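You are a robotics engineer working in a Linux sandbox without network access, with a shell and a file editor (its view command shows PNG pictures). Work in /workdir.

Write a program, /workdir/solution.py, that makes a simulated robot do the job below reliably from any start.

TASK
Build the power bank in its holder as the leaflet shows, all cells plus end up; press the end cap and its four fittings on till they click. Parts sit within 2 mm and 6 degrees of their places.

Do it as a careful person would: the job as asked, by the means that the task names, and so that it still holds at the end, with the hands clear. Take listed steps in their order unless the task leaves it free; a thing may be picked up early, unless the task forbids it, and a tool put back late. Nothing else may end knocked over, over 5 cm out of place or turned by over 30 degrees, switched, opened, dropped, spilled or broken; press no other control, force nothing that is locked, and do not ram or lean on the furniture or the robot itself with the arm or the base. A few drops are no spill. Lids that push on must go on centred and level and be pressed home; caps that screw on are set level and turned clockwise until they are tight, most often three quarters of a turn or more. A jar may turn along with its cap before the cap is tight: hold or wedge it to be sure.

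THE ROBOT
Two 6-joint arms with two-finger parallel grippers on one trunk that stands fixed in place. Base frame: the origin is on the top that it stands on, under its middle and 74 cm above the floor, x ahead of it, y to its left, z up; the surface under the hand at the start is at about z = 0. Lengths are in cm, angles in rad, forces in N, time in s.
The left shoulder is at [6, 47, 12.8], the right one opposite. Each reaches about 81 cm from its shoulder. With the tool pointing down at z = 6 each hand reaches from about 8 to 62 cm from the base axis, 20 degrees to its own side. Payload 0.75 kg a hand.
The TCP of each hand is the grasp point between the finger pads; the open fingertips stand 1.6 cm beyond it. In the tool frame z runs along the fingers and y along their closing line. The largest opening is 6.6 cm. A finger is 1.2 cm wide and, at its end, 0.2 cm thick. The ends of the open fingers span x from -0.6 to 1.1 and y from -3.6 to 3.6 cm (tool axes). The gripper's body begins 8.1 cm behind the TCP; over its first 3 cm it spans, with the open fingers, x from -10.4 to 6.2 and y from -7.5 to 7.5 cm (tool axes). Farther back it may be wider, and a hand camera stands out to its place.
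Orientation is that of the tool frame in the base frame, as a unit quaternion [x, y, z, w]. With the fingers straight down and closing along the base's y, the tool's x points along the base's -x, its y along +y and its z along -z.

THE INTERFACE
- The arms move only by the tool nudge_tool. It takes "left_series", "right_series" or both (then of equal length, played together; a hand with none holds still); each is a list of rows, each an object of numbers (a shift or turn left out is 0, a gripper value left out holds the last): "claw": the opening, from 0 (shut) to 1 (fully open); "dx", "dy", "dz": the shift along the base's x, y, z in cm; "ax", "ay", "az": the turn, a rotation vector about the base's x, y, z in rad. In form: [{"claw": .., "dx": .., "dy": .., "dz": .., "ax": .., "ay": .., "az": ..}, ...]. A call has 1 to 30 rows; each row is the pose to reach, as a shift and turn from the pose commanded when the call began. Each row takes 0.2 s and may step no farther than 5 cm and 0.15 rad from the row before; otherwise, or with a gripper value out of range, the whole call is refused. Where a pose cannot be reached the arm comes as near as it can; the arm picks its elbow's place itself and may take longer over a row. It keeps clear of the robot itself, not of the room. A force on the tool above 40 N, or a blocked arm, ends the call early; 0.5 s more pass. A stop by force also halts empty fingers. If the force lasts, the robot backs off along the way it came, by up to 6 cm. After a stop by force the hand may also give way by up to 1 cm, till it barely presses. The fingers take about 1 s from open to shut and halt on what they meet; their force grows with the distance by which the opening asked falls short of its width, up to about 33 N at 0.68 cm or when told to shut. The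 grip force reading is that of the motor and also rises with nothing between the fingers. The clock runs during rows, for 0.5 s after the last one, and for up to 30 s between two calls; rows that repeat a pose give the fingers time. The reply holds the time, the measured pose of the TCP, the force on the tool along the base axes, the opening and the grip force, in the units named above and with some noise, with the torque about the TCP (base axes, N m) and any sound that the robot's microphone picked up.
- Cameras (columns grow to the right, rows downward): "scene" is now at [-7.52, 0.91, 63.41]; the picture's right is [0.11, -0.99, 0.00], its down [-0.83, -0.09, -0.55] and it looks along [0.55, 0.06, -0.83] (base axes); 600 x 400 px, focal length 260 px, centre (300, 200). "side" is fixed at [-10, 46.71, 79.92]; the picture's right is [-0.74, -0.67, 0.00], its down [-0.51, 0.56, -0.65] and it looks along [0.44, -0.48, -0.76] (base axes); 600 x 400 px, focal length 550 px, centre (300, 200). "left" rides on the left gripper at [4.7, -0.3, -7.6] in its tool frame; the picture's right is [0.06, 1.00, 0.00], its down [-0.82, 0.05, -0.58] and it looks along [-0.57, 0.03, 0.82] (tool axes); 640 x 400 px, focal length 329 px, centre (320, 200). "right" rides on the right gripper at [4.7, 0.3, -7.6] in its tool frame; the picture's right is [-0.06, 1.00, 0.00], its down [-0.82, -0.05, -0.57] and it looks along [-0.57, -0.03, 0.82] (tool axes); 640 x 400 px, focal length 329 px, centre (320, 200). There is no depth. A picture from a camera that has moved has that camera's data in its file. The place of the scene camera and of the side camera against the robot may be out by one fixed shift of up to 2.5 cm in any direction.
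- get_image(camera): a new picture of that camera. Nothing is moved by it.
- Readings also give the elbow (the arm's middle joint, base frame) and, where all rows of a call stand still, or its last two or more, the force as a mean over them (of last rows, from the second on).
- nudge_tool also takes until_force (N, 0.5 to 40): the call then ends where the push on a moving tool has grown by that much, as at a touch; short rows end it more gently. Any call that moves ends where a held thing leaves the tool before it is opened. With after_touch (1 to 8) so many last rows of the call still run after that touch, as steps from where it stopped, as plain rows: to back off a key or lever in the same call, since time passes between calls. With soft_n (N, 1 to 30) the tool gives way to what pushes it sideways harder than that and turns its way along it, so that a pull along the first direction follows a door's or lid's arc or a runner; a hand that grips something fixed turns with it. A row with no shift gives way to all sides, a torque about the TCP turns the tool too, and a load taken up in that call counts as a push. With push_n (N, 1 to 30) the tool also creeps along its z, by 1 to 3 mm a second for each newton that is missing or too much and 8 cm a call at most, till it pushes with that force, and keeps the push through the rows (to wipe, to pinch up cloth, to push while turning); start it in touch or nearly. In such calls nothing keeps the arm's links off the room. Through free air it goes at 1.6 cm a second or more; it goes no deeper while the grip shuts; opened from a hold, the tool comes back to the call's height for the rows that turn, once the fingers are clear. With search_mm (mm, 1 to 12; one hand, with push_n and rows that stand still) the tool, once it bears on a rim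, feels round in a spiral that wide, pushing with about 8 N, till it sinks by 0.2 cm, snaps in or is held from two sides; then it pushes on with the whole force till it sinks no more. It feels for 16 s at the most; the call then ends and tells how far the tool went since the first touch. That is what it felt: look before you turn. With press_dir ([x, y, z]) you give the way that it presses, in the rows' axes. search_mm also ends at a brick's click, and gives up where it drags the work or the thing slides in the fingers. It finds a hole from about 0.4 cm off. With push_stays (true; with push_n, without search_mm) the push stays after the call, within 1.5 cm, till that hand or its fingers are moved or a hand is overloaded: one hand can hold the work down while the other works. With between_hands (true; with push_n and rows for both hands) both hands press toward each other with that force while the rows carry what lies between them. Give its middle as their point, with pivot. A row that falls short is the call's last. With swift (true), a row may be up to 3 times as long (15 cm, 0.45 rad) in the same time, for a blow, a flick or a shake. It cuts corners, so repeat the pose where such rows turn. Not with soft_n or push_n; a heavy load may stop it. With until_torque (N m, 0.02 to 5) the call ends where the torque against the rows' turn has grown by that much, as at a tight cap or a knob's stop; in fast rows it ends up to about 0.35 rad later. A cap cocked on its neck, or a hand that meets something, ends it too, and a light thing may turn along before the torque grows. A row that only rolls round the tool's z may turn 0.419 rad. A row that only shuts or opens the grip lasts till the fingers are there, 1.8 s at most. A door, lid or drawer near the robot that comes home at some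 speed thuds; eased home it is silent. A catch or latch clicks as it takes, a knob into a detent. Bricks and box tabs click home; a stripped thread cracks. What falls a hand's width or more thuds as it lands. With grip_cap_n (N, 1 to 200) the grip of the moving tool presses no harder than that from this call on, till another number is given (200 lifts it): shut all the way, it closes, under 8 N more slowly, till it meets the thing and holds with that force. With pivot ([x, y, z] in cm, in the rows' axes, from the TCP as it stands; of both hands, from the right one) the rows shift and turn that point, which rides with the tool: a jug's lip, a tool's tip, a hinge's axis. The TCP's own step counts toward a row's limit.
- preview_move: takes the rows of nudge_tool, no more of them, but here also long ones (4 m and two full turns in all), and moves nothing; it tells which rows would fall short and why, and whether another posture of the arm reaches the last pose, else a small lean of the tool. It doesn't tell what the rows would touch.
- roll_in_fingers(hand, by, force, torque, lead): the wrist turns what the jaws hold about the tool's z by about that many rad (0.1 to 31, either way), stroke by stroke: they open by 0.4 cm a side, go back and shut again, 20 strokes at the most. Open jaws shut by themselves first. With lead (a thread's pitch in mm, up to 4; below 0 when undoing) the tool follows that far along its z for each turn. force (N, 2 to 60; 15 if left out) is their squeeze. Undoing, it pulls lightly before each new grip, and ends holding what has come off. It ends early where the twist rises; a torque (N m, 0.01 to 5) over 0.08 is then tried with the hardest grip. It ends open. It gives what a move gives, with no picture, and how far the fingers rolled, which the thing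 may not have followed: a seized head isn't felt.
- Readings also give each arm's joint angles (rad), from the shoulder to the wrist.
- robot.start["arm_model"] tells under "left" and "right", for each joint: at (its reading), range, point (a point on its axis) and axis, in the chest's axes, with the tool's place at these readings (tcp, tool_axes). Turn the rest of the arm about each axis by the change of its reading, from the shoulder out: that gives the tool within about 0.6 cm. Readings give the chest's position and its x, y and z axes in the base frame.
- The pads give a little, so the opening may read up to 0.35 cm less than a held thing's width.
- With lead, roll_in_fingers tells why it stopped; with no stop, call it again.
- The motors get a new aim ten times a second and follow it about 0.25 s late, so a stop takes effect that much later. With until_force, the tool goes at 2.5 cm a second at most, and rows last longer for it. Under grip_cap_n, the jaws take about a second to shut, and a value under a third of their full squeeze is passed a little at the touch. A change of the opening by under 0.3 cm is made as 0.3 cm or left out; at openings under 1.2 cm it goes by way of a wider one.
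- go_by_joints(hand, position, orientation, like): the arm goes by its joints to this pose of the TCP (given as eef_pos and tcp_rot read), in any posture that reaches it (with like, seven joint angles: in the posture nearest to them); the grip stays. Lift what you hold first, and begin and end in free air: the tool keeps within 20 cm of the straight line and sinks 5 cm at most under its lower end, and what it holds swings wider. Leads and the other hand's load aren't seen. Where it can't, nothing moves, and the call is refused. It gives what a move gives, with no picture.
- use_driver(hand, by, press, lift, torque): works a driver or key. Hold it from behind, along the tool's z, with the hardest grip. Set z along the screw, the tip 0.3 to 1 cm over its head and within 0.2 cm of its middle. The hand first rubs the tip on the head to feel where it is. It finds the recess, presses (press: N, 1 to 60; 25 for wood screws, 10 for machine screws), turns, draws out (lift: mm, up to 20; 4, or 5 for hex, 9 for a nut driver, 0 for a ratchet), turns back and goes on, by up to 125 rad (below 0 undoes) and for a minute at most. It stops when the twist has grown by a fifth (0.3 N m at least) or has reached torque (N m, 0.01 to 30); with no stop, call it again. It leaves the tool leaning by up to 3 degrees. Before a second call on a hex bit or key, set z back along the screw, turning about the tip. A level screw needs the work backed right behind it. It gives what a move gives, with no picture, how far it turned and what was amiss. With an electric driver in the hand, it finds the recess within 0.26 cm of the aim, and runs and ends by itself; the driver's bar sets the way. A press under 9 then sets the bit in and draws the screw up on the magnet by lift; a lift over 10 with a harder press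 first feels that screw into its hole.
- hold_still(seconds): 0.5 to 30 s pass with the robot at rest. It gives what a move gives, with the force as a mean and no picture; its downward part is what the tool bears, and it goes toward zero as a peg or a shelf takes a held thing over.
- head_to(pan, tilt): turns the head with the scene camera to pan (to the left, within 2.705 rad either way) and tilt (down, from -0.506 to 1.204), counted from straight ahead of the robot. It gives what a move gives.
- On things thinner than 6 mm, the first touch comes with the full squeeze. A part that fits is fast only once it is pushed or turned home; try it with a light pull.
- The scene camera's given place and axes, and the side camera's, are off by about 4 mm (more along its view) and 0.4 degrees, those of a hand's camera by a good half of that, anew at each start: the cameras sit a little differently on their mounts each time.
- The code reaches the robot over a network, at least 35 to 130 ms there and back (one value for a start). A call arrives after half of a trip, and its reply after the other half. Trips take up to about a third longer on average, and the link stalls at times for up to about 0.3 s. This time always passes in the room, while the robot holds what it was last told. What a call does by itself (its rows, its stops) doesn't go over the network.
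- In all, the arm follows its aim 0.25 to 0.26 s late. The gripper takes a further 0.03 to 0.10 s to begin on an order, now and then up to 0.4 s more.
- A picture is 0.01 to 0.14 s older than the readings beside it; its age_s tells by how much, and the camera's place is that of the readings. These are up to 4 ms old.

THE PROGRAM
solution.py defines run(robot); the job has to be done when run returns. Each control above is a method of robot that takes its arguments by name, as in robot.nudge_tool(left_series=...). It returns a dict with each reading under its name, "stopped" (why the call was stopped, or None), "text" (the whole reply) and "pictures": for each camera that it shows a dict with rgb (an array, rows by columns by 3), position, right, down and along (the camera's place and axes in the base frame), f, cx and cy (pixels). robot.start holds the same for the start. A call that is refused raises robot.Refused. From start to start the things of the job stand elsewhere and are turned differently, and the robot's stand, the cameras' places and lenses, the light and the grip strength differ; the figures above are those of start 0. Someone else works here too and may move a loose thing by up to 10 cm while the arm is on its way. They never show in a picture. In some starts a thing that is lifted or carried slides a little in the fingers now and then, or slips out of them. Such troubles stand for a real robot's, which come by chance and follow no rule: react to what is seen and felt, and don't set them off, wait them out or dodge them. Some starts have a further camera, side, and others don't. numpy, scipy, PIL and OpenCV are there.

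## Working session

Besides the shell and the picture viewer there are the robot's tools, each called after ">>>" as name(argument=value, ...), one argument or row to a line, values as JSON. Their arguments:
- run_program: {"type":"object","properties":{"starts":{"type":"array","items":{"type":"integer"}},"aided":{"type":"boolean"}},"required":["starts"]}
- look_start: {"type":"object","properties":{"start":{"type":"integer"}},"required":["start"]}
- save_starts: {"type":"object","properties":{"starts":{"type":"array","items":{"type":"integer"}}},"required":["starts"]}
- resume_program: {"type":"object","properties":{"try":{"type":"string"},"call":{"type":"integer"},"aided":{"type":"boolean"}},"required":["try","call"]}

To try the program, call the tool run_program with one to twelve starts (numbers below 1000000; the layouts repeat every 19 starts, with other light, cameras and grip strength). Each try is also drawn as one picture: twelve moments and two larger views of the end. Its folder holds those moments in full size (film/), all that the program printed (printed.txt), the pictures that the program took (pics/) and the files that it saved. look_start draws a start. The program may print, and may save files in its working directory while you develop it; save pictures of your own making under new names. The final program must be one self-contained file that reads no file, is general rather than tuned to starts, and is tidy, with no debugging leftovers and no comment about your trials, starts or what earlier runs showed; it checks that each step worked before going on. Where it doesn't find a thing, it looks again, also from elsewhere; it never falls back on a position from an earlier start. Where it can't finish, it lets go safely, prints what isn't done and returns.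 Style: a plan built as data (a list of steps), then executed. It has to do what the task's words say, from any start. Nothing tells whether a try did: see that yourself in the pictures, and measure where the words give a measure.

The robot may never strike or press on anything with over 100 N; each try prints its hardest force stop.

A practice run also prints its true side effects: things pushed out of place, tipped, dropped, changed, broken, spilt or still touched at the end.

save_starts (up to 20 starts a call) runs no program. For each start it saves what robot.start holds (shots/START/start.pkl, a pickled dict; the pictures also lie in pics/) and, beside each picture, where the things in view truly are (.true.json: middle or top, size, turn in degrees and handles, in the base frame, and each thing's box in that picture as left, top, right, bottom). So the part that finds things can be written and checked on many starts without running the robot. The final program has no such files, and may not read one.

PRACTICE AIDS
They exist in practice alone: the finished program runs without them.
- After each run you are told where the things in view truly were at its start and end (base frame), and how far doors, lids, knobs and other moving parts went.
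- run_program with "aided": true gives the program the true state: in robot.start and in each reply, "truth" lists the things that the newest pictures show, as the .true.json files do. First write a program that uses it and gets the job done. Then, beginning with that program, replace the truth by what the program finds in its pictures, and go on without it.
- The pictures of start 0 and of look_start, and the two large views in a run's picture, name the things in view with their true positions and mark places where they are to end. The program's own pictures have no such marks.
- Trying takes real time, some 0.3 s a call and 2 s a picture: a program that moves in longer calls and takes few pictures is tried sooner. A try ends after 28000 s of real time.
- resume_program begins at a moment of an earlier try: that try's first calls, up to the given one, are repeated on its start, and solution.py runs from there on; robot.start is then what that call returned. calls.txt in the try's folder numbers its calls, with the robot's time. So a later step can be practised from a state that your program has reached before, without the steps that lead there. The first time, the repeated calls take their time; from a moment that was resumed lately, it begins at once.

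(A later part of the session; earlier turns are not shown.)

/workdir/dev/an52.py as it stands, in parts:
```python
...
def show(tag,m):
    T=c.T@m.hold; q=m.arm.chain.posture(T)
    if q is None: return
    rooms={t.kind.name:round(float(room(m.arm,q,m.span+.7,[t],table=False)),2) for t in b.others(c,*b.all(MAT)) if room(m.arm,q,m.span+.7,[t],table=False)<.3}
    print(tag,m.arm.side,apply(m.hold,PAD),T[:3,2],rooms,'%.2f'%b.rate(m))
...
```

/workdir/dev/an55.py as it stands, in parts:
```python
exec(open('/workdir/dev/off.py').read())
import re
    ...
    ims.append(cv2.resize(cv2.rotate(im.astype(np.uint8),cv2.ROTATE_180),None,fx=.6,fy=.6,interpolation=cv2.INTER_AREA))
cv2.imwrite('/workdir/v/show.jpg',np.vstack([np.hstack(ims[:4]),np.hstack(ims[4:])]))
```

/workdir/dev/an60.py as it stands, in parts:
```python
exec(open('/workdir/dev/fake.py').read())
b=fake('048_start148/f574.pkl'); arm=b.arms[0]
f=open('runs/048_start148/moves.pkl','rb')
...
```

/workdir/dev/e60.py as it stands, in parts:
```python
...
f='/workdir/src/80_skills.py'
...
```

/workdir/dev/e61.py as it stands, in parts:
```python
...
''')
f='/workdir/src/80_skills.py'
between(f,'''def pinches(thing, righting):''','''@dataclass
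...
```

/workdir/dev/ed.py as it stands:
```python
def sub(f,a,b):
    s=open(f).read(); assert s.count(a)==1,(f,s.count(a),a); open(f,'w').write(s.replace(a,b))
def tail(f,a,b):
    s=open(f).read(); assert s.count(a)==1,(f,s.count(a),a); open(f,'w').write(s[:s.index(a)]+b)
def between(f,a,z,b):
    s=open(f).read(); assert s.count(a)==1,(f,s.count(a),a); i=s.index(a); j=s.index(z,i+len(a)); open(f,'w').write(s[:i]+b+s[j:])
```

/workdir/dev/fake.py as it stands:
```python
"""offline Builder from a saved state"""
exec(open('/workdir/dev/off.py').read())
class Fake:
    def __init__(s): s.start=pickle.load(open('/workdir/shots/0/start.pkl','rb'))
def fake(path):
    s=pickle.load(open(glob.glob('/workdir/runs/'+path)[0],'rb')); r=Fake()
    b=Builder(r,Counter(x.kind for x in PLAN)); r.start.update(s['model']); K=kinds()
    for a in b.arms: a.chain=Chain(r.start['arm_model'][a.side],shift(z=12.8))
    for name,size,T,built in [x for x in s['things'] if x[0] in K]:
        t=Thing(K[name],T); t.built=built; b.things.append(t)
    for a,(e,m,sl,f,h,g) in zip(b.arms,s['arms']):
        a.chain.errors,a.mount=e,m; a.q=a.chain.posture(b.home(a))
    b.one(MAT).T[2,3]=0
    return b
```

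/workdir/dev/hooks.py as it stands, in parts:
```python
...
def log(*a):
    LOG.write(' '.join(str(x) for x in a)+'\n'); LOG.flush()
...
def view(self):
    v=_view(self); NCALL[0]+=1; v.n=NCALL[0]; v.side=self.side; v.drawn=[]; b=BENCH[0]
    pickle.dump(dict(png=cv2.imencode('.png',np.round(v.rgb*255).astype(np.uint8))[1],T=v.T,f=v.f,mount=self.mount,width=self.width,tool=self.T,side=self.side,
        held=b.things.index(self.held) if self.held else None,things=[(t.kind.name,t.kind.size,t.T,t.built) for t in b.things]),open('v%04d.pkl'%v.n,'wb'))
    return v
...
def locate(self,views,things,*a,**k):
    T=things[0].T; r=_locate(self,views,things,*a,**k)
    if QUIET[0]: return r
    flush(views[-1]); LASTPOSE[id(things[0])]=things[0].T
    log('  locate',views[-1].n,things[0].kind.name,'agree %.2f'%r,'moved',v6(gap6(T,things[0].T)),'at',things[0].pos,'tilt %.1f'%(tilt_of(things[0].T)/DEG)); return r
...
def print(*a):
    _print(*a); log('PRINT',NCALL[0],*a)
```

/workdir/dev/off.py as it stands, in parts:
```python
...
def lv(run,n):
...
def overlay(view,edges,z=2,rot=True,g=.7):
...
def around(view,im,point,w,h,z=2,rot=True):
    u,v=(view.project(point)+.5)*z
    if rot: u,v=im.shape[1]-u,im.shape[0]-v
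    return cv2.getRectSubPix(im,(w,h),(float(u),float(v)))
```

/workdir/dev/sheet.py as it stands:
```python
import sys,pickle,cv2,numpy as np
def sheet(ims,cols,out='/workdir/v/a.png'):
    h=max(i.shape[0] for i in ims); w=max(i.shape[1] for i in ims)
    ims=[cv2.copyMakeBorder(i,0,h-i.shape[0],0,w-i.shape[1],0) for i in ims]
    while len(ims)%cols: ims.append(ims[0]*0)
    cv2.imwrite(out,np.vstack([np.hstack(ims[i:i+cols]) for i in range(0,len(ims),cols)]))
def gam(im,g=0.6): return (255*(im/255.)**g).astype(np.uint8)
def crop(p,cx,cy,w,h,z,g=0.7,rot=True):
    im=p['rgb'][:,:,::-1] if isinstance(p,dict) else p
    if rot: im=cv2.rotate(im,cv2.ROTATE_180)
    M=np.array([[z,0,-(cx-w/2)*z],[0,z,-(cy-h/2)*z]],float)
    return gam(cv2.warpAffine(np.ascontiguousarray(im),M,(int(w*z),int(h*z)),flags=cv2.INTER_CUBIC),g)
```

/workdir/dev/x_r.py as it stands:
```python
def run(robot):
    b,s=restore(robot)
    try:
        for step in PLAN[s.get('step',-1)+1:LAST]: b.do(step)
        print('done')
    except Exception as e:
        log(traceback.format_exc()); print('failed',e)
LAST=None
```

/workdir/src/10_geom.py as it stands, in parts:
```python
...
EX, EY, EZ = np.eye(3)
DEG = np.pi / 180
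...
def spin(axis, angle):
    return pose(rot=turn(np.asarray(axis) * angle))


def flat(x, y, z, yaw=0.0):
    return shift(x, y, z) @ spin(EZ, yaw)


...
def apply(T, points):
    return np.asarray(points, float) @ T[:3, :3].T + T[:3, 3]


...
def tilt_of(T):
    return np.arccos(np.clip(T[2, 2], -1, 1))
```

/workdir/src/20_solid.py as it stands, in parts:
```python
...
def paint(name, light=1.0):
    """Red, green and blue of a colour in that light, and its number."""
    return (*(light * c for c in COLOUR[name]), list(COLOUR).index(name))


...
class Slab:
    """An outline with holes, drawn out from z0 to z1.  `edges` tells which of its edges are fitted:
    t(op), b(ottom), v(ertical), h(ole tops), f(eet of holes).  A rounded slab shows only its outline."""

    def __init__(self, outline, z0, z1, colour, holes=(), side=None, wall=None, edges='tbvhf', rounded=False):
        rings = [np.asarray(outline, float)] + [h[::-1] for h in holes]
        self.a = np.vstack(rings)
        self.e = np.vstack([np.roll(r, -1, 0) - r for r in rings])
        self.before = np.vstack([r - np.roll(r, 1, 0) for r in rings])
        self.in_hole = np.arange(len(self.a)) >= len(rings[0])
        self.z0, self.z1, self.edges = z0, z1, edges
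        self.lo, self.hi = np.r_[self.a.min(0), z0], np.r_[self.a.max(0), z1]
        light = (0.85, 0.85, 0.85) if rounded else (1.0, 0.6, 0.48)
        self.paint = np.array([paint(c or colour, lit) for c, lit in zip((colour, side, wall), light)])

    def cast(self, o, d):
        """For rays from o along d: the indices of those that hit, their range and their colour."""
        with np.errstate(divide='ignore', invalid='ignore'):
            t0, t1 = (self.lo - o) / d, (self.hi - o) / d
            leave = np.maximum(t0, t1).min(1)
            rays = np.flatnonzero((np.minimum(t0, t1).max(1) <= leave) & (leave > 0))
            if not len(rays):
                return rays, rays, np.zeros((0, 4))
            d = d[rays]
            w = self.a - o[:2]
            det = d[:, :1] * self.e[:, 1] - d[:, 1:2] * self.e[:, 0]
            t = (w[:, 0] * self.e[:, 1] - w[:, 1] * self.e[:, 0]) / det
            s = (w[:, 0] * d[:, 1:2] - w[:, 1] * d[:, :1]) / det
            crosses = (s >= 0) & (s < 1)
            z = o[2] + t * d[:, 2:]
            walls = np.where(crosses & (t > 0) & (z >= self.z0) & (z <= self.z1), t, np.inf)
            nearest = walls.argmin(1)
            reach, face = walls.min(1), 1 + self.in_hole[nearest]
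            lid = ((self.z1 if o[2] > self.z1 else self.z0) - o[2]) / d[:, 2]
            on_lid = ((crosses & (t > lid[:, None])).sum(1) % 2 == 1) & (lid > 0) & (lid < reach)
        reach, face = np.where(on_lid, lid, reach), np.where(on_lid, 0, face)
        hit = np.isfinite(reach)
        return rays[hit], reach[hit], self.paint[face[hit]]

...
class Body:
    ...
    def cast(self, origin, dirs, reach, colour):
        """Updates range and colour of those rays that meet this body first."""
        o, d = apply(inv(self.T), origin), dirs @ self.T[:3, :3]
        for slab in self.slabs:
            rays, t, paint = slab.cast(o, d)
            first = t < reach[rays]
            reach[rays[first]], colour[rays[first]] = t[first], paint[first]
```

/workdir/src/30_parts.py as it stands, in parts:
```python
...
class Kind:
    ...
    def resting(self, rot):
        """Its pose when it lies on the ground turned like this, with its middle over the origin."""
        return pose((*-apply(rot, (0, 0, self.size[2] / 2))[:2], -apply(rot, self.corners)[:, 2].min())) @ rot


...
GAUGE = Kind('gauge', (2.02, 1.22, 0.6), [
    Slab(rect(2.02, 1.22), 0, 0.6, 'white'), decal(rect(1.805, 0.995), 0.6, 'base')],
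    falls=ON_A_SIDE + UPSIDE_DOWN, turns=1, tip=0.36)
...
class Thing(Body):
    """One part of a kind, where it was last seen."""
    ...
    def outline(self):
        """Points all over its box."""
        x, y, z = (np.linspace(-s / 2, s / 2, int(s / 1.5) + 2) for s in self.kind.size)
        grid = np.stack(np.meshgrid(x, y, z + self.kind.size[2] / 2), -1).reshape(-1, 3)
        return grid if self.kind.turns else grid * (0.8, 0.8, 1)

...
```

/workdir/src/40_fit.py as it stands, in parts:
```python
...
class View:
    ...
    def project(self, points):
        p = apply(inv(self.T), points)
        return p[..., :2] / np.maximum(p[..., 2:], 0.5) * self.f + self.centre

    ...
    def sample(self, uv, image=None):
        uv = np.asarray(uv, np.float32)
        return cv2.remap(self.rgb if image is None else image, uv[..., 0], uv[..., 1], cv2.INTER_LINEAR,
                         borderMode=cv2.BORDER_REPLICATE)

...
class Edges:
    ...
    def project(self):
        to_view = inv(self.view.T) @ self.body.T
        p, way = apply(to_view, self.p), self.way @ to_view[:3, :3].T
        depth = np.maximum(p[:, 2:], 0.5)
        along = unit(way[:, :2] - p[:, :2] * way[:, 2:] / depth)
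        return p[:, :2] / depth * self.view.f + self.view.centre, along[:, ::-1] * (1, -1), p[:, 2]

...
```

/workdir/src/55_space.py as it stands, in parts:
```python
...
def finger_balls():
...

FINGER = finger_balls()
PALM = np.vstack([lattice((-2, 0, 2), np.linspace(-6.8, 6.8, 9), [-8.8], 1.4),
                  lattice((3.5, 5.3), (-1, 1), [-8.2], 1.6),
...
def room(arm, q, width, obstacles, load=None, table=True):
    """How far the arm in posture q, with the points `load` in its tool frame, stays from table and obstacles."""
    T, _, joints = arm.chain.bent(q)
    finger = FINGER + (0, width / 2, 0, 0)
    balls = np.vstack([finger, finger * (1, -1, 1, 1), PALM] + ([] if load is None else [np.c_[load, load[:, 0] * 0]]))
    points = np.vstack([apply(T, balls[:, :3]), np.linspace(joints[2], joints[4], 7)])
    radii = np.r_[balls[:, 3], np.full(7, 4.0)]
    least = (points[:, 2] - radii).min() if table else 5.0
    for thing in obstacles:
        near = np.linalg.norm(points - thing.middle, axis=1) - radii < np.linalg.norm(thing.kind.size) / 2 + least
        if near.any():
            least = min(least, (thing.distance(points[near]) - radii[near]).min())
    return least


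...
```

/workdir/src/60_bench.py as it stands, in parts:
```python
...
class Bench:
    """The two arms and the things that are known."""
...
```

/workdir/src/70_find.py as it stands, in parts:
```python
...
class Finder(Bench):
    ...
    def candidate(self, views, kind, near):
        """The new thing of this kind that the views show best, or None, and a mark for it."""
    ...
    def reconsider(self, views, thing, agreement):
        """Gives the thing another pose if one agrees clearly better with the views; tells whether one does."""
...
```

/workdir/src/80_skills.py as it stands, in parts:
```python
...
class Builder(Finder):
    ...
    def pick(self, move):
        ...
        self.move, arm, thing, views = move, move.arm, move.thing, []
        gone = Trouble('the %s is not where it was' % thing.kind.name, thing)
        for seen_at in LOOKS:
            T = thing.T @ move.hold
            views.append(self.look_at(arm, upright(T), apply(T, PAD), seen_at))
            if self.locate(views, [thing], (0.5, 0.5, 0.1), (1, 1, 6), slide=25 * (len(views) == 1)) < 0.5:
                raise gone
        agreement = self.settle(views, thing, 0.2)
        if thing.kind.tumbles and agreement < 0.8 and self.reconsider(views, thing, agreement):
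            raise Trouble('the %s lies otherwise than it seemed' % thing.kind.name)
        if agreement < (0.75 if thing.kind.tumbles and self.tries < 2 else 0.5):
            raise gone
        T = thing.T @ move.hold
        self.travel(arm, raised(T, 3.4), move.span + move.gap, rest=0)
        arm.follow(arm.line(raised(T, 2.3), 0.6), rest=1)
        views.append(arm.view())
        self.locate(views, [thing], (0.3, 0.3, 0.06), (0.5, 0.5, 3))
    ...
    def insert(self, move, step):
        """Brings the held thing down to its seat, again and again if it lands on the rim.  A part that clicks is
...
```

```bash
cd /workdir; cat > dev/an61.py <<'E'
exec(open('/workdir/dev/off.py').read())
ims=[]
T=flat(41.1,35.9,0,-18*DEG)@GAUGE.resting(spin(EX,np.pi/2))
for n in (809,811,816,818,820,827,829,834):
    v=lv('048_start148',n); g=[t for t in v.things if t.kind is GAUGE]
    im=overlay(v,[],z=6)
    ims.append(around(v,im,np.array([41.1,35.9,.6]),400,400,z=6))
    cv2.putText(ims[-1],str(n),(5,20),0,.7,(0,0,255),2)
cv2.imwrite('v/show.jpg',np.vstack([np.hstack(ims[:4]),np.hstack(ims[4:])]))
E
python dev/an61.py; grep -i gauge v/all.txt | head -3; sed -n 1,140p src/40_fit.py
```

```text
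    charge gauge [45.8, 7.5, 1.3] [2.0, 1.2, 0.6] -90.0 0 [1.0, 1.6] 
    charge gauge [45.8, 12.5, 1.3] [2.0, 1.2, 0.6] -90.0 0 [1.0, 1.6] 
    charge gauge [45.8, 7.5, 1.3] [2.0, 1.2, 0.6] -90.0 0 [1.0, 1.6] 

# ---------------------------------------------------------------- fitting shapes to pictures

class View:
    """A picture with the pose T of its camera; `hand` holds the fingers that stand in it."""

    def __init__(self, picture, T=None, hand=None):
        self.rgb = np.asarray(picture['rgb'], np.float32) / 255
        self.f = picture['f']
        self.centre = np.array([picture['cx'], picture['cy']]) - 0.5
        self.size = np.array(self.rgb.shape[1::-1])
        axes = np.array([picture[k] for k in ('right', 'down', 'along')], float).T
        self.read = pose(picture['position'], Rotation.from_matrix(axes).as_matrix())
        self.T = self.read.copy() if T is None else T
        self.hand, self.masks = hand, None

    @property
    def pos(self):
        return self.T[:3, 3]

    def project(self, points):
        p = apply(inv(self.T), points)
        return p[..., :2] / np.maximum(p[..., 2:], 0.5) * self.f + self.centre

    def rays(self, uv):
        uv = np.asarray(uv, float)
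        return np.concatenate([(uv - self.centre) / self.f, np.ones(uv.shape[:-1] + (1,))], -1) @ self.T[:3, :3].T

    def on_level(self, uv, z):
        d = self.rays(uv)
        return self.pos + d * ((z - self.pos[2]) / np.minimum(d[..., 2:], -1e-3))

    def inside(self, uv, margin=0):
        return ((uv >= margin) & (uv <= self.size - 1 - margin)).all(-1)

    def sample(self, uv, image=None):
        uv = np.asarray(uv, np.float32)
        return cv2.remap(self.rgb if image is None else image, uv[..., 0], uv[..., 1], cv2.INTER_LINEAR,
                         borderMode=cv2.BORDER_REPLICATE)

    def look(self, uv, scene):
        """Depth and colour that the scene should show at these pixels."""
        d = self.rays(uv)
        reach = -self.pos[2] / np.minimum(d[:, 2], -1e-3)
        colour = np.tile(paint('wood'), (len(d), 1))
        for body in scene:
            body.cast(self.pos, d, reach, colour)
        if self.hand is not None:
            self.hand.cast(uv, reach, colour)
        return reach, colour


class Edges:
    """The edge points of a body that show in a view, each with the change of colour to expect across it."""

    def __init__(self, view, body, scene, spacing=4.0):
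        self.view, self.body = view, body
        eye = apply(inv(body.T), view.pos)
        found = []
        for slab in body.slabs:
            near = np.linalg.norm(np.clip(eye, slab.lo, slab.hi) - eye)
            found.append(slab.samples(eye, spacing * max(near, 6) / view.f))
        self.p, self.way = (np.vstack(part) for part in zip(*found))
        uv, normal, depth = self.project()
        self.keep(view.inside(uv, 4) & (depth > 2))
        uv, normal, depth = self.project()
        n = len(uv)
        probes = np.vstack([uv + normal * s for s in (-0.4, 0.4, -2.0, 2.0)])
        reach, colour = view.look(probes, scene if body in scene else [body, *scene])
        reach, colour = reach.reshape(4, n), colour.reshape(4, n, 4)
        shading, colour = colour[0, :, 3] == colour[1, :, 3], colour[..., :3]
        slack = 0.04 + 2.5 * depth / view.f + 0.25 * np.abs(self.way[:, 2])
        beyond = reach - depth
        shows = (beyond[:2].min(0) > -slack) & (np.abs(beyond[:2]).min(0) < slack) & (beyond.min(0) > -1.5)
        change, wide = colour[1] - colour[0], colour[3] - colour[2]
        alone = np.linalg.norm(change - wide, axis=1) < 0.4 * np.linalg.norm(change, axis=1)
        grey = change.mean(1, keepdims=True)
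        hue = [c / (c.mean(1, keepdims=True) + 0.08) for c in colour[:2]]
        tinted = np.linalg.norm(np.diff(hue[1] - hue[0], axis=1), axis=1)[:, None] > 0.3
        self.tint = unit(np.where(tinted, change - 0.7 * grey, change))
        self.contrast = np.abs((change * self.tint).sum(1))
        self.trust = np.where(alone, 1.0, 0.25) * np.where(tinted[:, 0] | (np.abs(grey[:, 0]) > 0.3), 1.0, 0.6)
        self.trust[shading] *= 0.25
        free = ~view.hand.at(view.hand.near, uv) if view.hand is not None else True
        self.keep(shows & free & (self.contrast > 0.05))

    def __len__(self):
        return len(self.p)

    def keep(self, which):
        for key in ('p', 'way', 'tint', 'contrast', 'trust'):
            if hasattr(self, key):
                setattr(self, key, getattr(self, key)[which])

    def project(self):
        to_view = inv(self.view.T) @ self.body.T
        p, way = apply(to_view, self.p), self.way @ to_view[:3, :3].T
        depth = np.maximum(p[:, 2:], 0.5)
        along = unit(way[:, :2] - p[:, :2] * way[:, 2:] / depth)
        return p[:, :2] / depth * self.view.f + self.view.centre, along[:, ::-1] * (1, -1), p[:, 2]

    def slopes(self, span):
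        """Offsets across each edge point, and how strongly the picture changes there as expected."""
        uv, normal, _ = self.project()
        s = np.arange(-span - 2, span + 2.1, 0.5)
        line = uv[:, None] + normal[:, None] * s[:, None]
        aside = normal[:, None, ::-1] * (1, -1)
        profile = sum(self.view.sample(line + aside * k) for k in (-1.2, 0, 1.2)) / 3
        slope = gaussian_filter1d(np.einsum('nsc,nc->ns', profile, self.tint), 1.2, axis=1, order=1) * 2
        level = gaussian_filter1d(profile.mean(2), 3.0, axis=1)
        return s, slope, slope / (0.012 + 0.05 * level + 0.06 * self.contrast[:, None])

    def measure(self, span):
        """Finds each point's edge in the picture: where it lies, and how sure that is."""
        uv, normal, _ = self.project()
        s, slope, strength = self.slopes(span)
        mid, left, right = slope[:, 1:-1], slope[:, :-2], slope[:, 2:]
        strength, s = strength[:, 1:-1], s[1:-1]
        score = np.where((mid > left) & (mid >= right) & (strength > 0.12),
                         np.minimum(np.abs(strength), 2.0) ** 0.7 * np.exp(-(s / span) ** 2), 0)
        row, best = np.arange(len(uv)), score.argmax(1)
        l, m, r = left[row, best], mid[row, best], right[row, best]
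        offset = s[best] + np.clip(0.25 * (r - l) / np.maximum(2 * m - l - r, 1e-9), -0.25, 0.25)
        self.seen, self.normal = uv + normal * offset[:, None], normal
        self.sure = np.where(score[row, best] > 0, np.minimum(strength[row, best], 1.0), 0)

    def misfit(self):
        """The pixel errors, and their derivatives by a motion of the body in the camera's frame."""
        p = apply(inv(self.view.T) @ self.body.T, self.p)
        xy = p[:, :2] / p[:, 2:]
        error = ((xy * self.view.f + self.view.centre - self.seen) * self.normal).sum(1)
        by_shift = np.c_[self.normal, -(xy * self.normal).sum(1)] * self.view.f / p[:, 2:]
        return error, np.c_[by_shift, np.cross(p, by_shift)]

    def agreement(self):
        """The share of the expected edges that the picture shows where they should be."""
        if not len(self):
            return 0.0
        self.measure(2.0)
        good = (np.abs(self.misfit()[0]) < 1.0) * np.minimum(self.sure * 3, 1)
```

View /workdir/v/show.jpg

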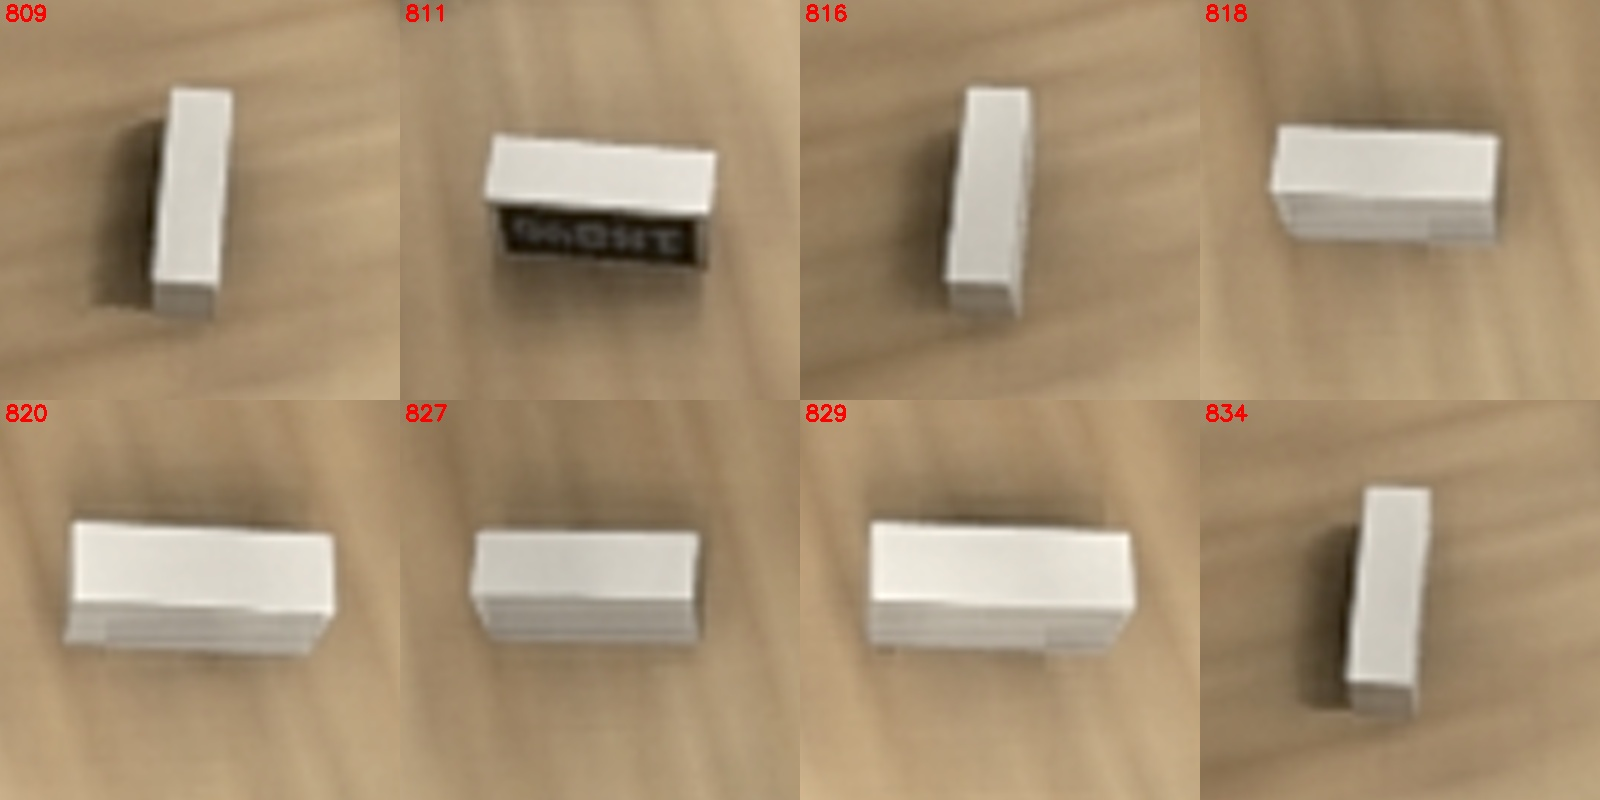

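```bash
cd /workdir; cp -r src keep/src_048; cat > /tmp/e.py <<'E'
import sys; sys.path.insert(0,'dev')
from ed import *
sub('src/55_space.py',"""    least = (points[:, 2] - radii).min() if table else 5.0
""","""    least = min((points[:, 2] - radii).min() if table else 5.0, BENCH_END - (np.abs(points[:, 1]) + radii).max())
""")
sub('src/55_space.py',"""FINGER = finger_balls()
""","""BENCH_END = 61.0  # a wall may stand that far to either side
FINGER = finger_balls()
""")
sub('src/55_space.py',"stays from table and obstacles.","stays from all that is around.")
sub('src/20_solid.py',"""        light = (0.85, 0.85, 0.85) if rounded else (1.0, 0.6, 0.48)
        self.paint = np.array([paint(c or colour, lit) for c, lit in zip((colour, side, wall), light)])

    def cast(self, o, d):""","""        even, shaded = (np.array([paint(c or colour, lit) for c, lit in zip((colour, side, wall), light)])
                        for light in ((0.85, 0.85, 0.85), (1.0, 0.6, 0.48)))
        self.paint = {False: even, True: even if rounded else shaded}

    def cast(self, o, d, level):""")
sub('src/20_solid.py',"self.paint[face[hit]]","self.paint[level][face[hit]]")
sub('src/20_solid.py',"slab.cast(o, d)","slab.cast(o, d, abs(self.T[2, 2]) > 0.7)")
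sub('src/20_solid.py',"A rounded slab shows only its outline.","A slab that is rounded or not level shows only its outline.")
sub('src/80_skills.py',"        if thing.kind.tumbles and agreement < 0.8 and self.reconsider(views, thing, agreement):",
"        tumbled = thing.kind.tumbles or thing.kind in self.fallen and tilt_of(thing.T) > 1\n        if tumbled and agreement < 0.8 and self.reconsider(views, thing, agreement):")
E
python /tmp/e.py; awk 'length>120{print FILENAME": "FNR}' src/*.py
cat > dev/an62.py <<'E'
exec(open('/workdir/dev/fake.py').read())
b=fake('048_start148/f809.pkl'); b.fallen={GAUGE}
b.things=[t for t in b.things if t.kind is not GAUGE]
def L(n):
    v=lv('048_start148',n); return v
for pair in ((807,809),(814,816),(823,825),(818,820),(827,829),(832,834)):
    vs=[L(n) for n in pair]
    t,m=b.candidate(vs,GAUGE,np.array([41.2,36,1.]))
    print(pair,'%.2f'%m,t and (t.middle,t.T[:3,2],t.T[:3,0]))
    if t:
        for n in (804,811,818,827):
            u=Thing(GAUGE,t.T.copy()); print('    ',n,'%.2f'%b.locate([L(n)],[u],(0.5, 0.5, 0.1), (1, 1, 6),slide=25),u.middle)
E
python dev/an62.py
```

```text
src/20_solid.py: 32
(807, 809) 1.26 (array([41.41, 35.85,  0.62]), array([-0.3 , -0.95,  0.  ]), array([ 0.95, -0.3 ,  0.  ]))
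     804 0.59 [41.04 36.06  0.58]
     811 0.50 [40.96 35.41  0.61]
     818 0.72 [41.05 36.05  0.59]
     827 0.72 [41.05 36.04  0.59]
(814, 816) 1.31 (array([41.08, 35.98,  0.63]), array([0.31, 0.95, 0.  ]), array([ 0.95, -0.31,  0.  ]))
     804 0.73 [41.04 36.01  0.6 ]
     811 0.86 [41.07 35.97  0.61]
     818 0.90 [41.06 36.03  0.62]
     827 0.94 [41.06 36.02  0.62]
(823, 825) 1.28 (array([41.08, 36.01,  0.63]), array([ 0.3 ,  0.95, -0.  ]), array([ 0.95, -0.3 , -0.  ]))
     804 0.73 [41.04 36.01  0.6 ]
     811 0.86 [41.07 35.97  0.62]
     818 0.90 [41.06 36.03  0.63]
     827 0.94 [41.06 36.02  0.62]
(818, 820) 1.41 (array([41.07, 35.99,  0.62]), array([ 0.3 ,  0.95, -0.  ]), array([ 0.95, -0.3 ,  0.  ]))
     804 0.70 [41.04 36.02  0.59]
     811 0.84 [41.07 35.96  0.61]
     818 0.90 [41.06 36.03  0.62]
     827 0.94 [41.06 36.02  0.61]
(827, 829) 1.44 (array([41.07, 35.99,  0.62]), array([ 0.3 ,  0.95, -0.  ]), array([ 0.95, -0.3 ,  0.  ]))
     804 0.70 [41.04 36.02  0.59]
     811 0.86 [41.07 35.96  0.6 ]
     818 0.90 [41.06 36.03  0.61]
     827 0.94 [41.06 36.03  0.61]
(832, 834) 1.27 (array([41.07, 36.  ,  0.64]), array([ 0.3 ,  0.95, -0.  ]), array([ 0.95, -0.3 ,  0.  ]))
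     804 0.73 [41.04 36.    0.61]
     811 0.86 [41.07 35.97  0.62]
     818 0.90 [41.06 36.02  0.63]
     827 0.90 [41.06 36.02  0.63]
```

```bash
cd /workdir; sed -n 29,34p src/20_solid.py; cat > /tmp/e.py <<'E'
import sys; sys.path.insert(0,'dev')
from ed import *
sub('src/20_solid.py',"h(ole tops), f(eet of holes).  A slab that is rounded or not level shows only its outline.",
"h(ole tops), f(eet of holes).  A slab that is rounded or not level is lit\n    evenly, and shows only its outline.")
E
python /tmp/e.py; awk 'length>120{print FILENAME": "FNR}' src/*.py; cat dev/x_last.py dev/x_abort.py; dev/build.sh dev/hooks.py dev/x_r.py dev/x_abort.py dev/x_last.py dev/x_flip.py runs/048_start148/s8.pkl && python -c "import ast;ast.parse(open('solution.py').read());print('ok')"; (for s in "0 10" "10 19"; do python dev/dry.py $s 0.3 > /tmp/dry_${s// /_}.txt 2>&1 & done; wait); cut -c1-200 /tmp/dry_0_10.txt /tmp/dry_10_19.txt; nproc
```

```text
class Slab:
    """An outline with holes, drawn out from z0 to z1.  `edges` tells which of its edges are fitted:
    t(op), b(ottom), v(ertical), h(ole tops), f(eet of holes).  A slab that is rounded or not level shows only its outline."""

    def __init__(self, outline, z0, z1, colour, holes=(), side=None, wall=None, edges='tbvhf', rounded=False):
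LAST=12
@wrap_method(Finder,'overview')
def _(old,self):
    raise RuntimeError('search went to the overview')
ok
0 L0 10s ok | cell(6,7 t90)>l(5,12 t0); cell(50,27 t90)>l(44,42 t90); cell(41,42 t90)>l(41,42 t0); port(23,-2 t90)>r(14,-12 t0)
1 L1 12s ok | cell(21,20 t90)>l(14,12 t0); port(26,-17 t0)>r(14,-3 t0); port(17,-10 t90)>r(14,-3 t90); port(14,-3 t90)>r(14,-3 t0)
2 L2 9s ok | cell(21,15 t90)>l(14,12 t0); port(18,-21 t90)>r(14,-12 t0)
3 L3 22s ok | port(13,-7 t65)>r(5,-15 t65); port(5,-15 t65)>r(5,-12 t0); port(20,-15 t66)>r(5,-12 t0)
4 L4 14s ok | port(19,-21 t65)>r(5,-12 t0)
5 L5 12s ok | cell(4,16 t90)>l(2,12 t0); cell(12,-10 t90)>r(5,-12 t0); port(6,-21 t66)>r(5,-12 t0)
6 L6 10s ok | gaug(51,7 t0)>l(41,36 t0)
7 L7 13s ok | yell(22,-19 t65)>r(14,-12 t0); port(15,-20 t65)>r(14,-12 t0)
8 L8 12s ok | cell(21,18 t90)>l(17,18 t0); cell(21,6 t90)>l(2,12 t0); port(9,1 t0)>r(8,-9 t0)
9 L9 31s ok | red (20,-6 t180)>r(17,-18 t90); red (16,-18 t90)>r(17,-18 t0); yell(10,-11 t90)>r(11,-12 t90); yell(11,-12 t90)>r(11,-12 t0); port(31,-13 t90)>r(14,-12 t90); port(14,-12 t90)>r(14,-12 t0
10 L10 10s ok | cell(11,22 t90)>l(2,12 t0); cell(5,18 t90)>l(5,12 t0)
11 L11 8s ok | cell(15,15 t90)>l(14,12 t0); cell(26,-21 t90)>r(8,-12 t0); cell(29,29 t90)>l(41,36 t0); port(16,-15 t65)>r(14,-12 t0)
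12 L12 10s ok | cell(19,10 t90)>l(14,12 t0); cell(37,33 t90)>l(41,36 t0); port(23,-4 t0)>l(14,12 t0)
13 L13 9s ok | cell(21,19 t90)>l(17,18 t0)
14 L14 13s ok | cell(-3,17 t90)>l(2,12 t0); port(23,-5 t0)>r(14,-12 t0)
15 L15 18s ok | cell(21,16 t90)>l(14,12 t0); red (23,-16 t180)>r(11,-12 t90); red (11,-12 t90)>r(11,-12 t0); port(15,-5 t66)>l(14,12 t0)
16 L16 9s ok | cell(22,12 t90)>r(14,-12 t0); cell(57,27 t90)>l(41,36 t0)
17 L17 11s ok | cell(12,-11 t90)>r(5,-12 t0)
18 L18 13s ok | gaug(48,0 t0)>l(41,36 t0); yell(3,8 t0)>l(11,3 t0); port(22,3 t0)>l(14,12 t0)
2
```

>>> resume_program(
  try="048_start148",
  call=767,
)

```text
start 148: the program ran to its end; ended at 1102 s after 116 calls; force stops 5, the hardest at 40 N; side effects: none; picture: runs/049_start148/film.png
truly, at the start (base frame, cm): purple cell middle [22.3, 22.7, 3.6], turned 161.0 degrees; purple cell middle [17.6, 15.9, 0.9], turned 92.0 degrees; purple cell middle [22.4, -2.4, 3.6], turned -174.0 degrees; purple cell middle [49.7, 23.7, 3.6], turned 166.0 degrees; purple cell middle [32.0, 16.0, 3.9], turned -90.0 degrees; purple cell middle [32.0, 11.8, 3.9], turned -90.0 degrees; orange cell spacer middle [37.0, 27.3, 1.0], turned 167.0 degrees; contact strip middle [45.8, 23.5, 1.1], turned -92.0 degrees; green charge board middle [39.8, 7.5, 1.4], turned -88.0 degrees; charge gauge middle [45.8, 7.5, 1.3], turned -90.0 degrees; blue aluminium sleeve middle [47.3, -15.3, 3.8], turned -108.0 degrees; white end cap middle [37.8, -21.5, 1.5], turned -90.0 degrees; rubber port cover middle [14.9, -1.1, 0.6], turned 118.0 degrees; rubber port cover middle [12.9, -19.8, 0.6], turned -120.0 degrees; red power button middle [27.9, -17.6, 0.9], turned 136.0 degrees; yellow torch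 lens middle [23.9, -8.6, 0.9], turned -115.0 degrees
truly, at the end (base frame, cm): purple cell middle [30.4, -0.6, 4.7], turned 137.0 degrees; purple cell middle [30.3, 3.6, 4.7], turned -99.0 degrees; purple cell middle [30.4, -6.7, 4.7], turned -167.0 degrees; purple cell middle [30.4, 1.5, 4.7], turned 115.0 degrees; purple cell middle [30.4, -2.5, 4.7], turned -115.0 degrees; purple cell middle [30.4, -4.6, 4.7], turned -113.0 degrees; orange cell spacer middle [30.4, -1.5, 8.0], turned 91.0 degrees; contact strip middle [30.4, -1.6, 8.3], turned -89.0 degrees; green charge board middle [30.4, -1.5, 8.9], turned -89.0 degrees; charge gauge middle [41.5, 35.5, 1.0], turned 118.0 degrees; blue aluminium sleeve middle [47.3, -15.3, 3.8], turned -108.0 degrees; white end cap middle [37.8, -21.5, 1.5], turned -90.0 degrees; rubber port cover middle [14.9, -1.1, 0.6], turned 118.0 degrees; rubber port cover middle [12.9, -19.8, 0.6], turned -120.0 degrees; red power button middle [27.9, -17.6, 0.9], turned 136.0 degrees; yellow torch lens middle [23.9, -8.6, 0.9], turned -115.0 degrees
the gauge is not where it was; trying again
failed CRASH RuntimeError('search went to the overview')
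```

```bash
cd /workdir; grep -v "creep\|stops so far" runs/049_start148/log.txt | cut -c1-170 | head -70
```

```text
 PICK 768 gauge left [45.86  7.99  1.3 ] tilt 0 gap 1.4 tool z [ 0.71  0.01 -0.71]
  locate 770 gauge agree 1.00 moved [-0.2  0.6  0.1] mm [ 0.  -0.1  0.1] deg at [45.84  8.06  1.01] tilt 0.1
  locate 772 gauge agree 1.00 moved [-0.4 -0.3  0.3] mm [ 0.1 -0.1 -0.2] deg at [45.8   8.02  1.04] tilt 0.3
  locate 772 gauge agree 1.00 moved [-0.1  0.1  0.2] mm [ 0.6 -0.9  0.5] deg at [45.79  8.03  1.05] tilt 1.4
  locate 772 gauge agree 1.00 moved [-0.4  0.   0.2] mm [ 0.  -0.  -0.5] deg at [45.82  8.02  1.02] tilt 0.1
  locate 775 gauge agree 1.00 moved [-0.8  0.2 -0.1] mm [ 0.1  0.  -0.1] deg at [45.74  8.05  1.01] tilt 0.2
  jaws [ 0.2 -0.2  0.2] mm [-0.2 -0.   0.3] deg w 1.89
  grip 789 True agree 0.98 moved [-0.3  0.  -0.3] mm [-0.   0.2  0. ] deg w 1.89
  tips in part [0.01 0.76]
 SETDOWN 789 gauge [41. 36.  0.]
  grip 792 True agree 0.92 moved [0.1 0.  0.3] mm [-0.  -2.9  0.1] deg w 1.89
  SINK 799 from [-0.2 -0.2  6.2] mm [0.1 0.  0.8] deg rests -0.01 owed 0.16 now [-0.2 -0.4 -0.1] mm [-0.1  0.7  0.8] deg
  jaws [ 0.1 -0.5 -1.2] mm [ 0.   0.1 -0.1] deg w 3.58
 PICK 802 gauge left [41.07 35.9   0.61] tilt 90 gap 1.4 tool z [ 0.21  0.67 -0.71]
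  locate 804 gauge agree 0.86 moved [ 0.4 -0.  -0.2] mm [0.  0.  0.5] deg at [41.02 35.61  0.59] tilt 90.0
  locate 806 gauge agree 0.85 moved [ 0.3 -0.8  0.6] mm [ 0.2 -0.   0.2] deg at [41.05 35.53  0.65] tilt 89.8
  locate 806 gauge agree 0.89 moved [-0.1 -0.4  0.1] mm [ 4.3 -1.7 -0.2] deg at [41.03 35.5   0.67] tilt 85.2
  locate 806 gauge agree 0.85 moved [-0.3 -0.4  0.3] mm [ 0.1 -0.   0.2] deg at [41.05 35.55  0.64] tilt 90.0
  locate 809 gauge agree 0.93 moved [-0.6 -0.6 -0.5] mm [-0.   0.  -0.6] deg at [40.99 35.49  0.59] tilt 90.0
  jaws [-0.   0.   0.1] mm [ 0. -0.  0.] deg w 1.89
  grip 823 True agree 0.52 moved [-0.3 -0.   0.1] mm [ 0.  -0.2 -0. ] deg w 1.89
  tips in part [-0.26  0.5 ]
 SETDOWN 823 gauge [41. 36.  0.]
  grip 826 True agree 1.00 moved [ 0.3  0.1 -0. ] mm [-0.  -0.2  0. ] deg w 1.89
  SINK 834 from [1.5 0.6 7. ] mm [ 0.1 -1.   0.2] deg rests 0.05 owed 0.33 now [ 0.1 -0.1  0.5] mm [-0.2 -0.5  0.2] deg
  jaws [ 0.4  0.5 -0.1] mm [0.3 0.1 0.2] deg w 3.57
EXAMINE [41.08 35.97  1.  ] left [840, 842]
  locate 842 mat agree 0.80 moved [-1.   1.1  0. ] mm [ 0.  0. -0.] deg at [35.84 -1.09  0.  ] tilt 0.0
  FOUND gauge [41.11 35.94  0.33] z 0.63 tilt 180 yaw -17 ['0.82', '0.92']
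SEARCHED time 266 cpu 5
SAVED f842.pkl call 842
STEP 9 gauge 842 time 266 cpu 5
 PICK 842 gauge left [41.11 35.94  0.33] tilt 180 gap 1.4 tool z [-0.68  0.21 -0.71]
  locate 844 gauge agree 0.97 moved [ 0.4  0.1 -0. ] mm [ 0. -0. -0.] deg at [41.15 35.95  0.63] tilt 179.9
  locate 846 gauge agree 0.97 moved [-0.3 -0.1  0.1] mm [ 0.  -0.1 -0.3] deg at [41.12 35.94  0.64] tilt 179.9
  locate 846 gauge agree 0.97 moved [-0.  -0.   0.1] mm [ 0.8 -0.5  0. ] deg at [41.12 35.94  0.64] tilt 178.9
  locate 846 gauge agree 0.98 moved [-0.   0.   0.1] mm [ 0. -0.  0.] deg at [41.13 35.94  0.61] tilt 180.0
  locate 849 gauge agree 0.98 moved [ 0.2  0.  -0.3] mm [ 0.  -0.   0.2] deg at [41.15 35.95  0.58] tilt 179.9
  jaws [ 0.1 -0.6 -0. ] mm [-0.1  0.   0. ] deg w 1.09
  grip 863 True agree 1.00 moved [ 0.1 -0.   0.2] mm [ 0.  -0.4 -0. ] deg w 1.09
  tips in part [-0.31  0.43]
 SETDOWN 863 gauge [41. 36.  0.]
  grip 866 True agree 1.00 moved [ 0.   0.  -0.2] mm [-0.   1.2  0. ] deg w 1.09
  SINK 873 from [-1.7 -0.9  4.8] mm [-0.2  1.   0.5] deg rests -0.03 owed 0.26 now [ 2.   0.5 -0.3] mm [-0.4 -0.1  0.8] deg
  jaws [ 0.1 -0.1  0.2] mm [ 0.1 -0.1 -0.1] deg w 2.79
 PICK 876 gauge left [41.19 36.03  1.01] tilt 90 gap 1.4 tool z [-0.33  0.63 -0.71]
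  locate 878 gauge agree 0.48 moved [ 4.9 -6.7  0. ] mm [ 0.1 -0.1  0.6] deg at [41.55 35.62  1.01] tilt 90.0
PRINT 878 the gauge is not where it was; trying again
EXAMINE [41.69 35.36  1.  ] left [881, 883]
  locate 883 mat agree 0.90 moved [ 0.1 -0.   0. ] mm [ 0. -0.  0.] deg at [35.85 -1.1   0.  ] tilt 0.0
Traceback (most recent call last):
  File "solution.py", line 2209, in _
    try: r=old(self,step)
           ~~~^^^^^^^^^^^
  File "solution.py", line 1993, in do
    self.search(places)
    ~~~~~~~~~~~^^^^^^^^
  File "solution.py", line 2147, in <lambda>
    new=lambda *a,**k: f(old,*a,**k)
                       ~^^^^^^^^^^^^
  File "solution.py", line 2216, in _
    n=NCALL[0]; old(self,*a)
                ~~~^^^^^^^^^
  File "solution.py", line 1489, in search
    overview = overview or self.overview()
                           ~~~~~~~~~~~~~^^
  File "solution.py", line 2147, in <lambda>
    new=lambda *a,**k: f(old,*a,**k)
                       ~^^^^^^^^^^^^
  File "solution.py", line 2235, in _
```

```bash
cd /workdir; cat > dev/an63.py <<'E'
exec(open('/workdir/dev/off.py').read())
ims=[]
import re
for run in ['049_start148','039_start143','039_start144','039_start145','039_start146','039_start149','038_start135','038_start136']:
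    try: lines=open('/workdir/runs/%s/log.txt'%run).read().split('\n')
    except Exception as e: print(e); continue
    ns=[int(l.split()[1]) for l in lines if l.startswith('  locate') and ' gauge ' in l]
    ns=sorted(set(ns))[:3]
    for n in ns:
        try: v=lv(run,n)
        except Exception as e: print(run,n,e); continue
        g=[t for t in v.things if t.kind is GAUGE][0]
        Bench.locate(type('B',(),dict(things=v.things))(),[v],[g],(.3,.3,.1),(1,1,4),slide=10)
        xs,ys=np.meshgrid(np.linspace(-1.1,1.1,264),np.linspace(.7,-.7,168))
        uv=v.project(apply(g.T,np.stack([xs,ys,xs*0+.6],-1)))
        ims.append((np.clip(v.sample(uv),0,1)[:,:,::-1]**.7*255).astype(np.uint8))
while len(ims)%6: ims.append(ims[0]*0)
cv2.imwrite('v/show.jpg',np.vstack([np.hstack(ims[i:i+6]) for i in range(0,len(ims),6)]))
E
python dev/an63.py; ls runs | tail -40
```

```text
031_start126
031_start127
032_start126
033_start126
034_start126
035_start126
036_start126
037_start128
037_start129
037_start130
037_start131
037_start132
037_start133
037_start134
038_start135
038_start136
038_start137
038_start138
038_start139
038_start140
038_start141
038_start142
039_start143
039_start144
039_start145
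039_start146
039_start147
039_start148
039_start149
039_start150
040_start148
041_start148
042_start148
043_start148
044_start148
045_start148
046_start148
047_start148
048_start148
049_start148
```

View /workdir/v/show.jpg

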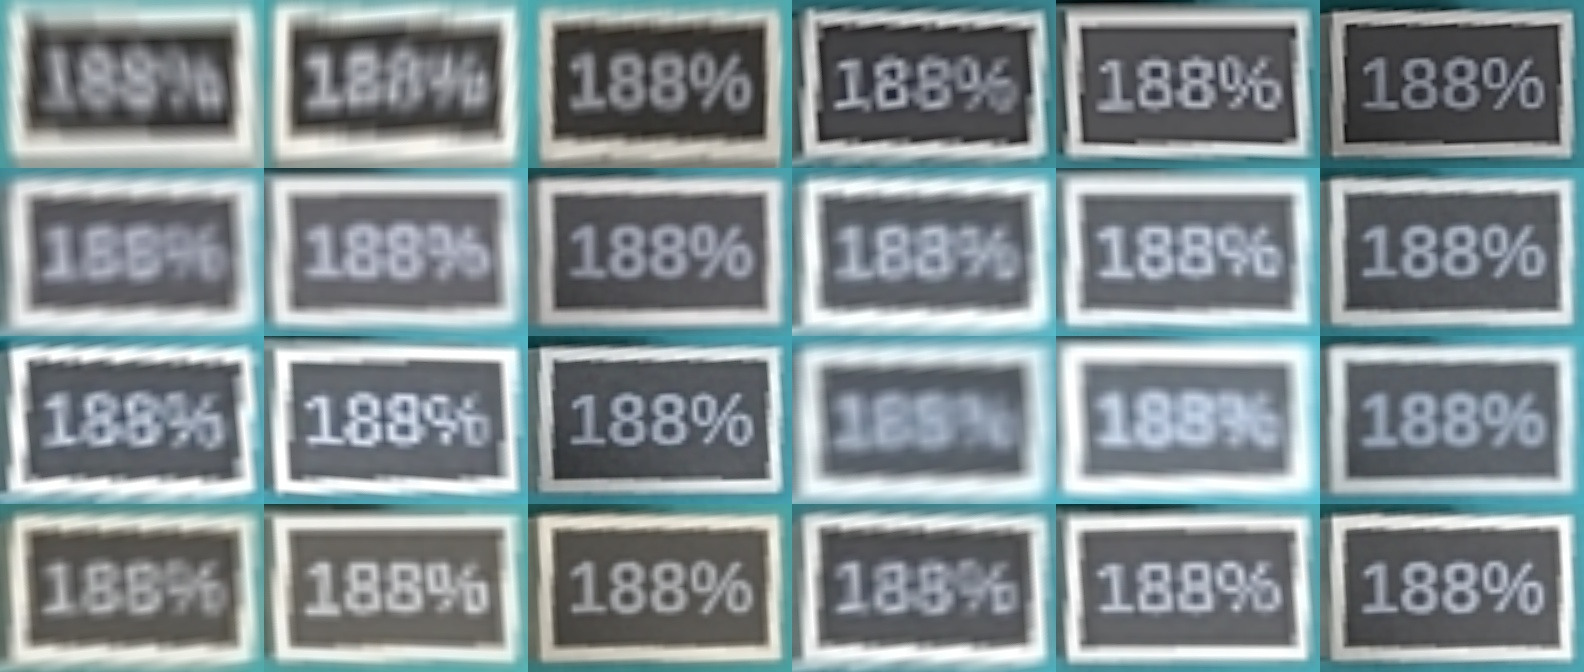

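```bash
cd /workdir; cat > dev/an64.py <<'E'
exec(open('/workdir/dev/off.py').read())
import os
def reads_right(view, gauge):
    """How much better the display matches its figures as the gauge is thought to lie than turned half round."""
    text = cv2.putText(np.zeros((80, 240), np.uint8), '188%', (10, 65), cv2.FONT_HERSHEY_DUPLEX, 2, 255, 4)
    x, y, w, h = cv2.boundingRect(text)
    figures = cv2.GaussianBlur(cv2.resize(text[y:y + h, x:x + w], (77, 24), interpolation=cv2.INTER_AREA), (0, 0), 1.5).astype(np.float32)
    xs, ys = np.meshgrid(np.arange(-41, 42) * 0.02, np.arange(15, -15, -1) * 0.02)
    seen = view.sample(view.project(apply(gauge.T, np.stack([xs, ys, np.full_like(xs, 0.6)], -1)))).mean(2)
    return [cv2.matchTemplate(seen, f.copy(), cv2.TM_CCOEFF_NORMED).max() for f in (figures, figures[::-1, ::-1])]
out=[]
for d in sorted(glob.glob('/workdir/runs/03[0789]_*')+glob.glob('/workdir/runs/029_*')):
    run=os.path.basename(d)
    try: lines=open(d+'/log.txt').read().split('\n')
    except Exception as e: continue
    ns=sorted(set(int(l.split()[1]) for l in lines if l.startswith('  locate') and ' gauge ' in l))[:3]; r=[]
    for n in ns:
        try: v=lv(run,n)
        except Exception as e: continue
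        g=[t for t in v.things if t.kind is GAUGE][0]
        Bench.locate(type('B',(),dict(things=v.things))(),[v],[g],(.3,.3,.1),(1,1,4),slide=10)
        r+=reads_right(v,g)
    print(run,np.round(r,2))
E
python dev/an64.py
```

```text
029_start100 [0.16 0.06 0.26 0.06 0.35 0.05]
029_start101 [0.3  0.08 0.32 0.13 0.29 0.1 ]
029_start102 [0.29 0.12 0.3  0.12 0.31 0.1 ]
029_start103 [0.28 0.07 0.26 0.11 0.27 0.09]
029_start105 [0.26 0.12 0.26 0.12 0.29 0.08]
029_start108 [0.32 0.08 0.29 0.11 0.3  0.07]
029_start114 [0.28 0.12 0.28 0.09 0.33 0.08]
029_start115 [0.32 0.14 0.25 0.12 0.29 0.08]
029_start95 [0.27 0.08 0.27 0.1  0.29 0.09]
029_start96 [0.29 0.09 0.29 0.11 0.29 0.09]
029_start97 [0.27 0.1  0.32 0.09 0.33 0.08]
029_start99 [0.3  0.13 0.28 0.08 0.3  0.12]
030_start103 []
037_start128 [0.23 0.07 0.29 0.1  0.33 0.07]
037_start129 [0.24 0.09 0.27 0.1  0.33 0.08]
037_start130 [0.27 0.07 0.3  0.09 0.33 0.08]
037_start131 [0.25 0.1  0.3  0.1  0.3  0.08]
037_start132 [0.18 0.04 0.29 0.05 0.34 0.04]
037_start133 [0.27 0.14 0.31 0.1  0.32 0.08]
037_start134 [0.23 0.04 0.23 0.07 0.34 0.05]
038_start135 [0.28 0.1  0.25 0.15 0.32 0.09]
038_start136 [0.28 0.09 0.3  0.1  0.3  0.08]
038_start137 [0.24 0.09 0.26 0.1  0.34 0.07]
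038_start138 [0.34 0.12 0.29 0.09 0.32 0.09]
038_start139 [0.26 0.08 0.29 0.09 0.33 0.09]
038_start140 [0.26 0.08 0.31 0.11 0.3  0.09]
038_start141 [0.24 0.06 0.3  0.04 0.34 0.07]
038_start142 [0.27 0.11 0.31 0.1  0.32 0.1 ]
039_start143 [0.27 0.12 0.26 0.11 0.27 0.09]
039_start144 [0.25 0.06 0.31 0.1  0.31 0.07]
039_start145 [0.33 0.09 0.29 0.1  0.32 0.08]
039_start146 [0.31 0.13 0.27 0.1  0.31 0.07]
039_start147 []
039_start148 [0.3  0.08]
039_start149 [0.2  0.02 0.29 0.1  0.33 0.09]
039_start150 [0.26 0.08 0.31 0.13 0.32 0.07]
```

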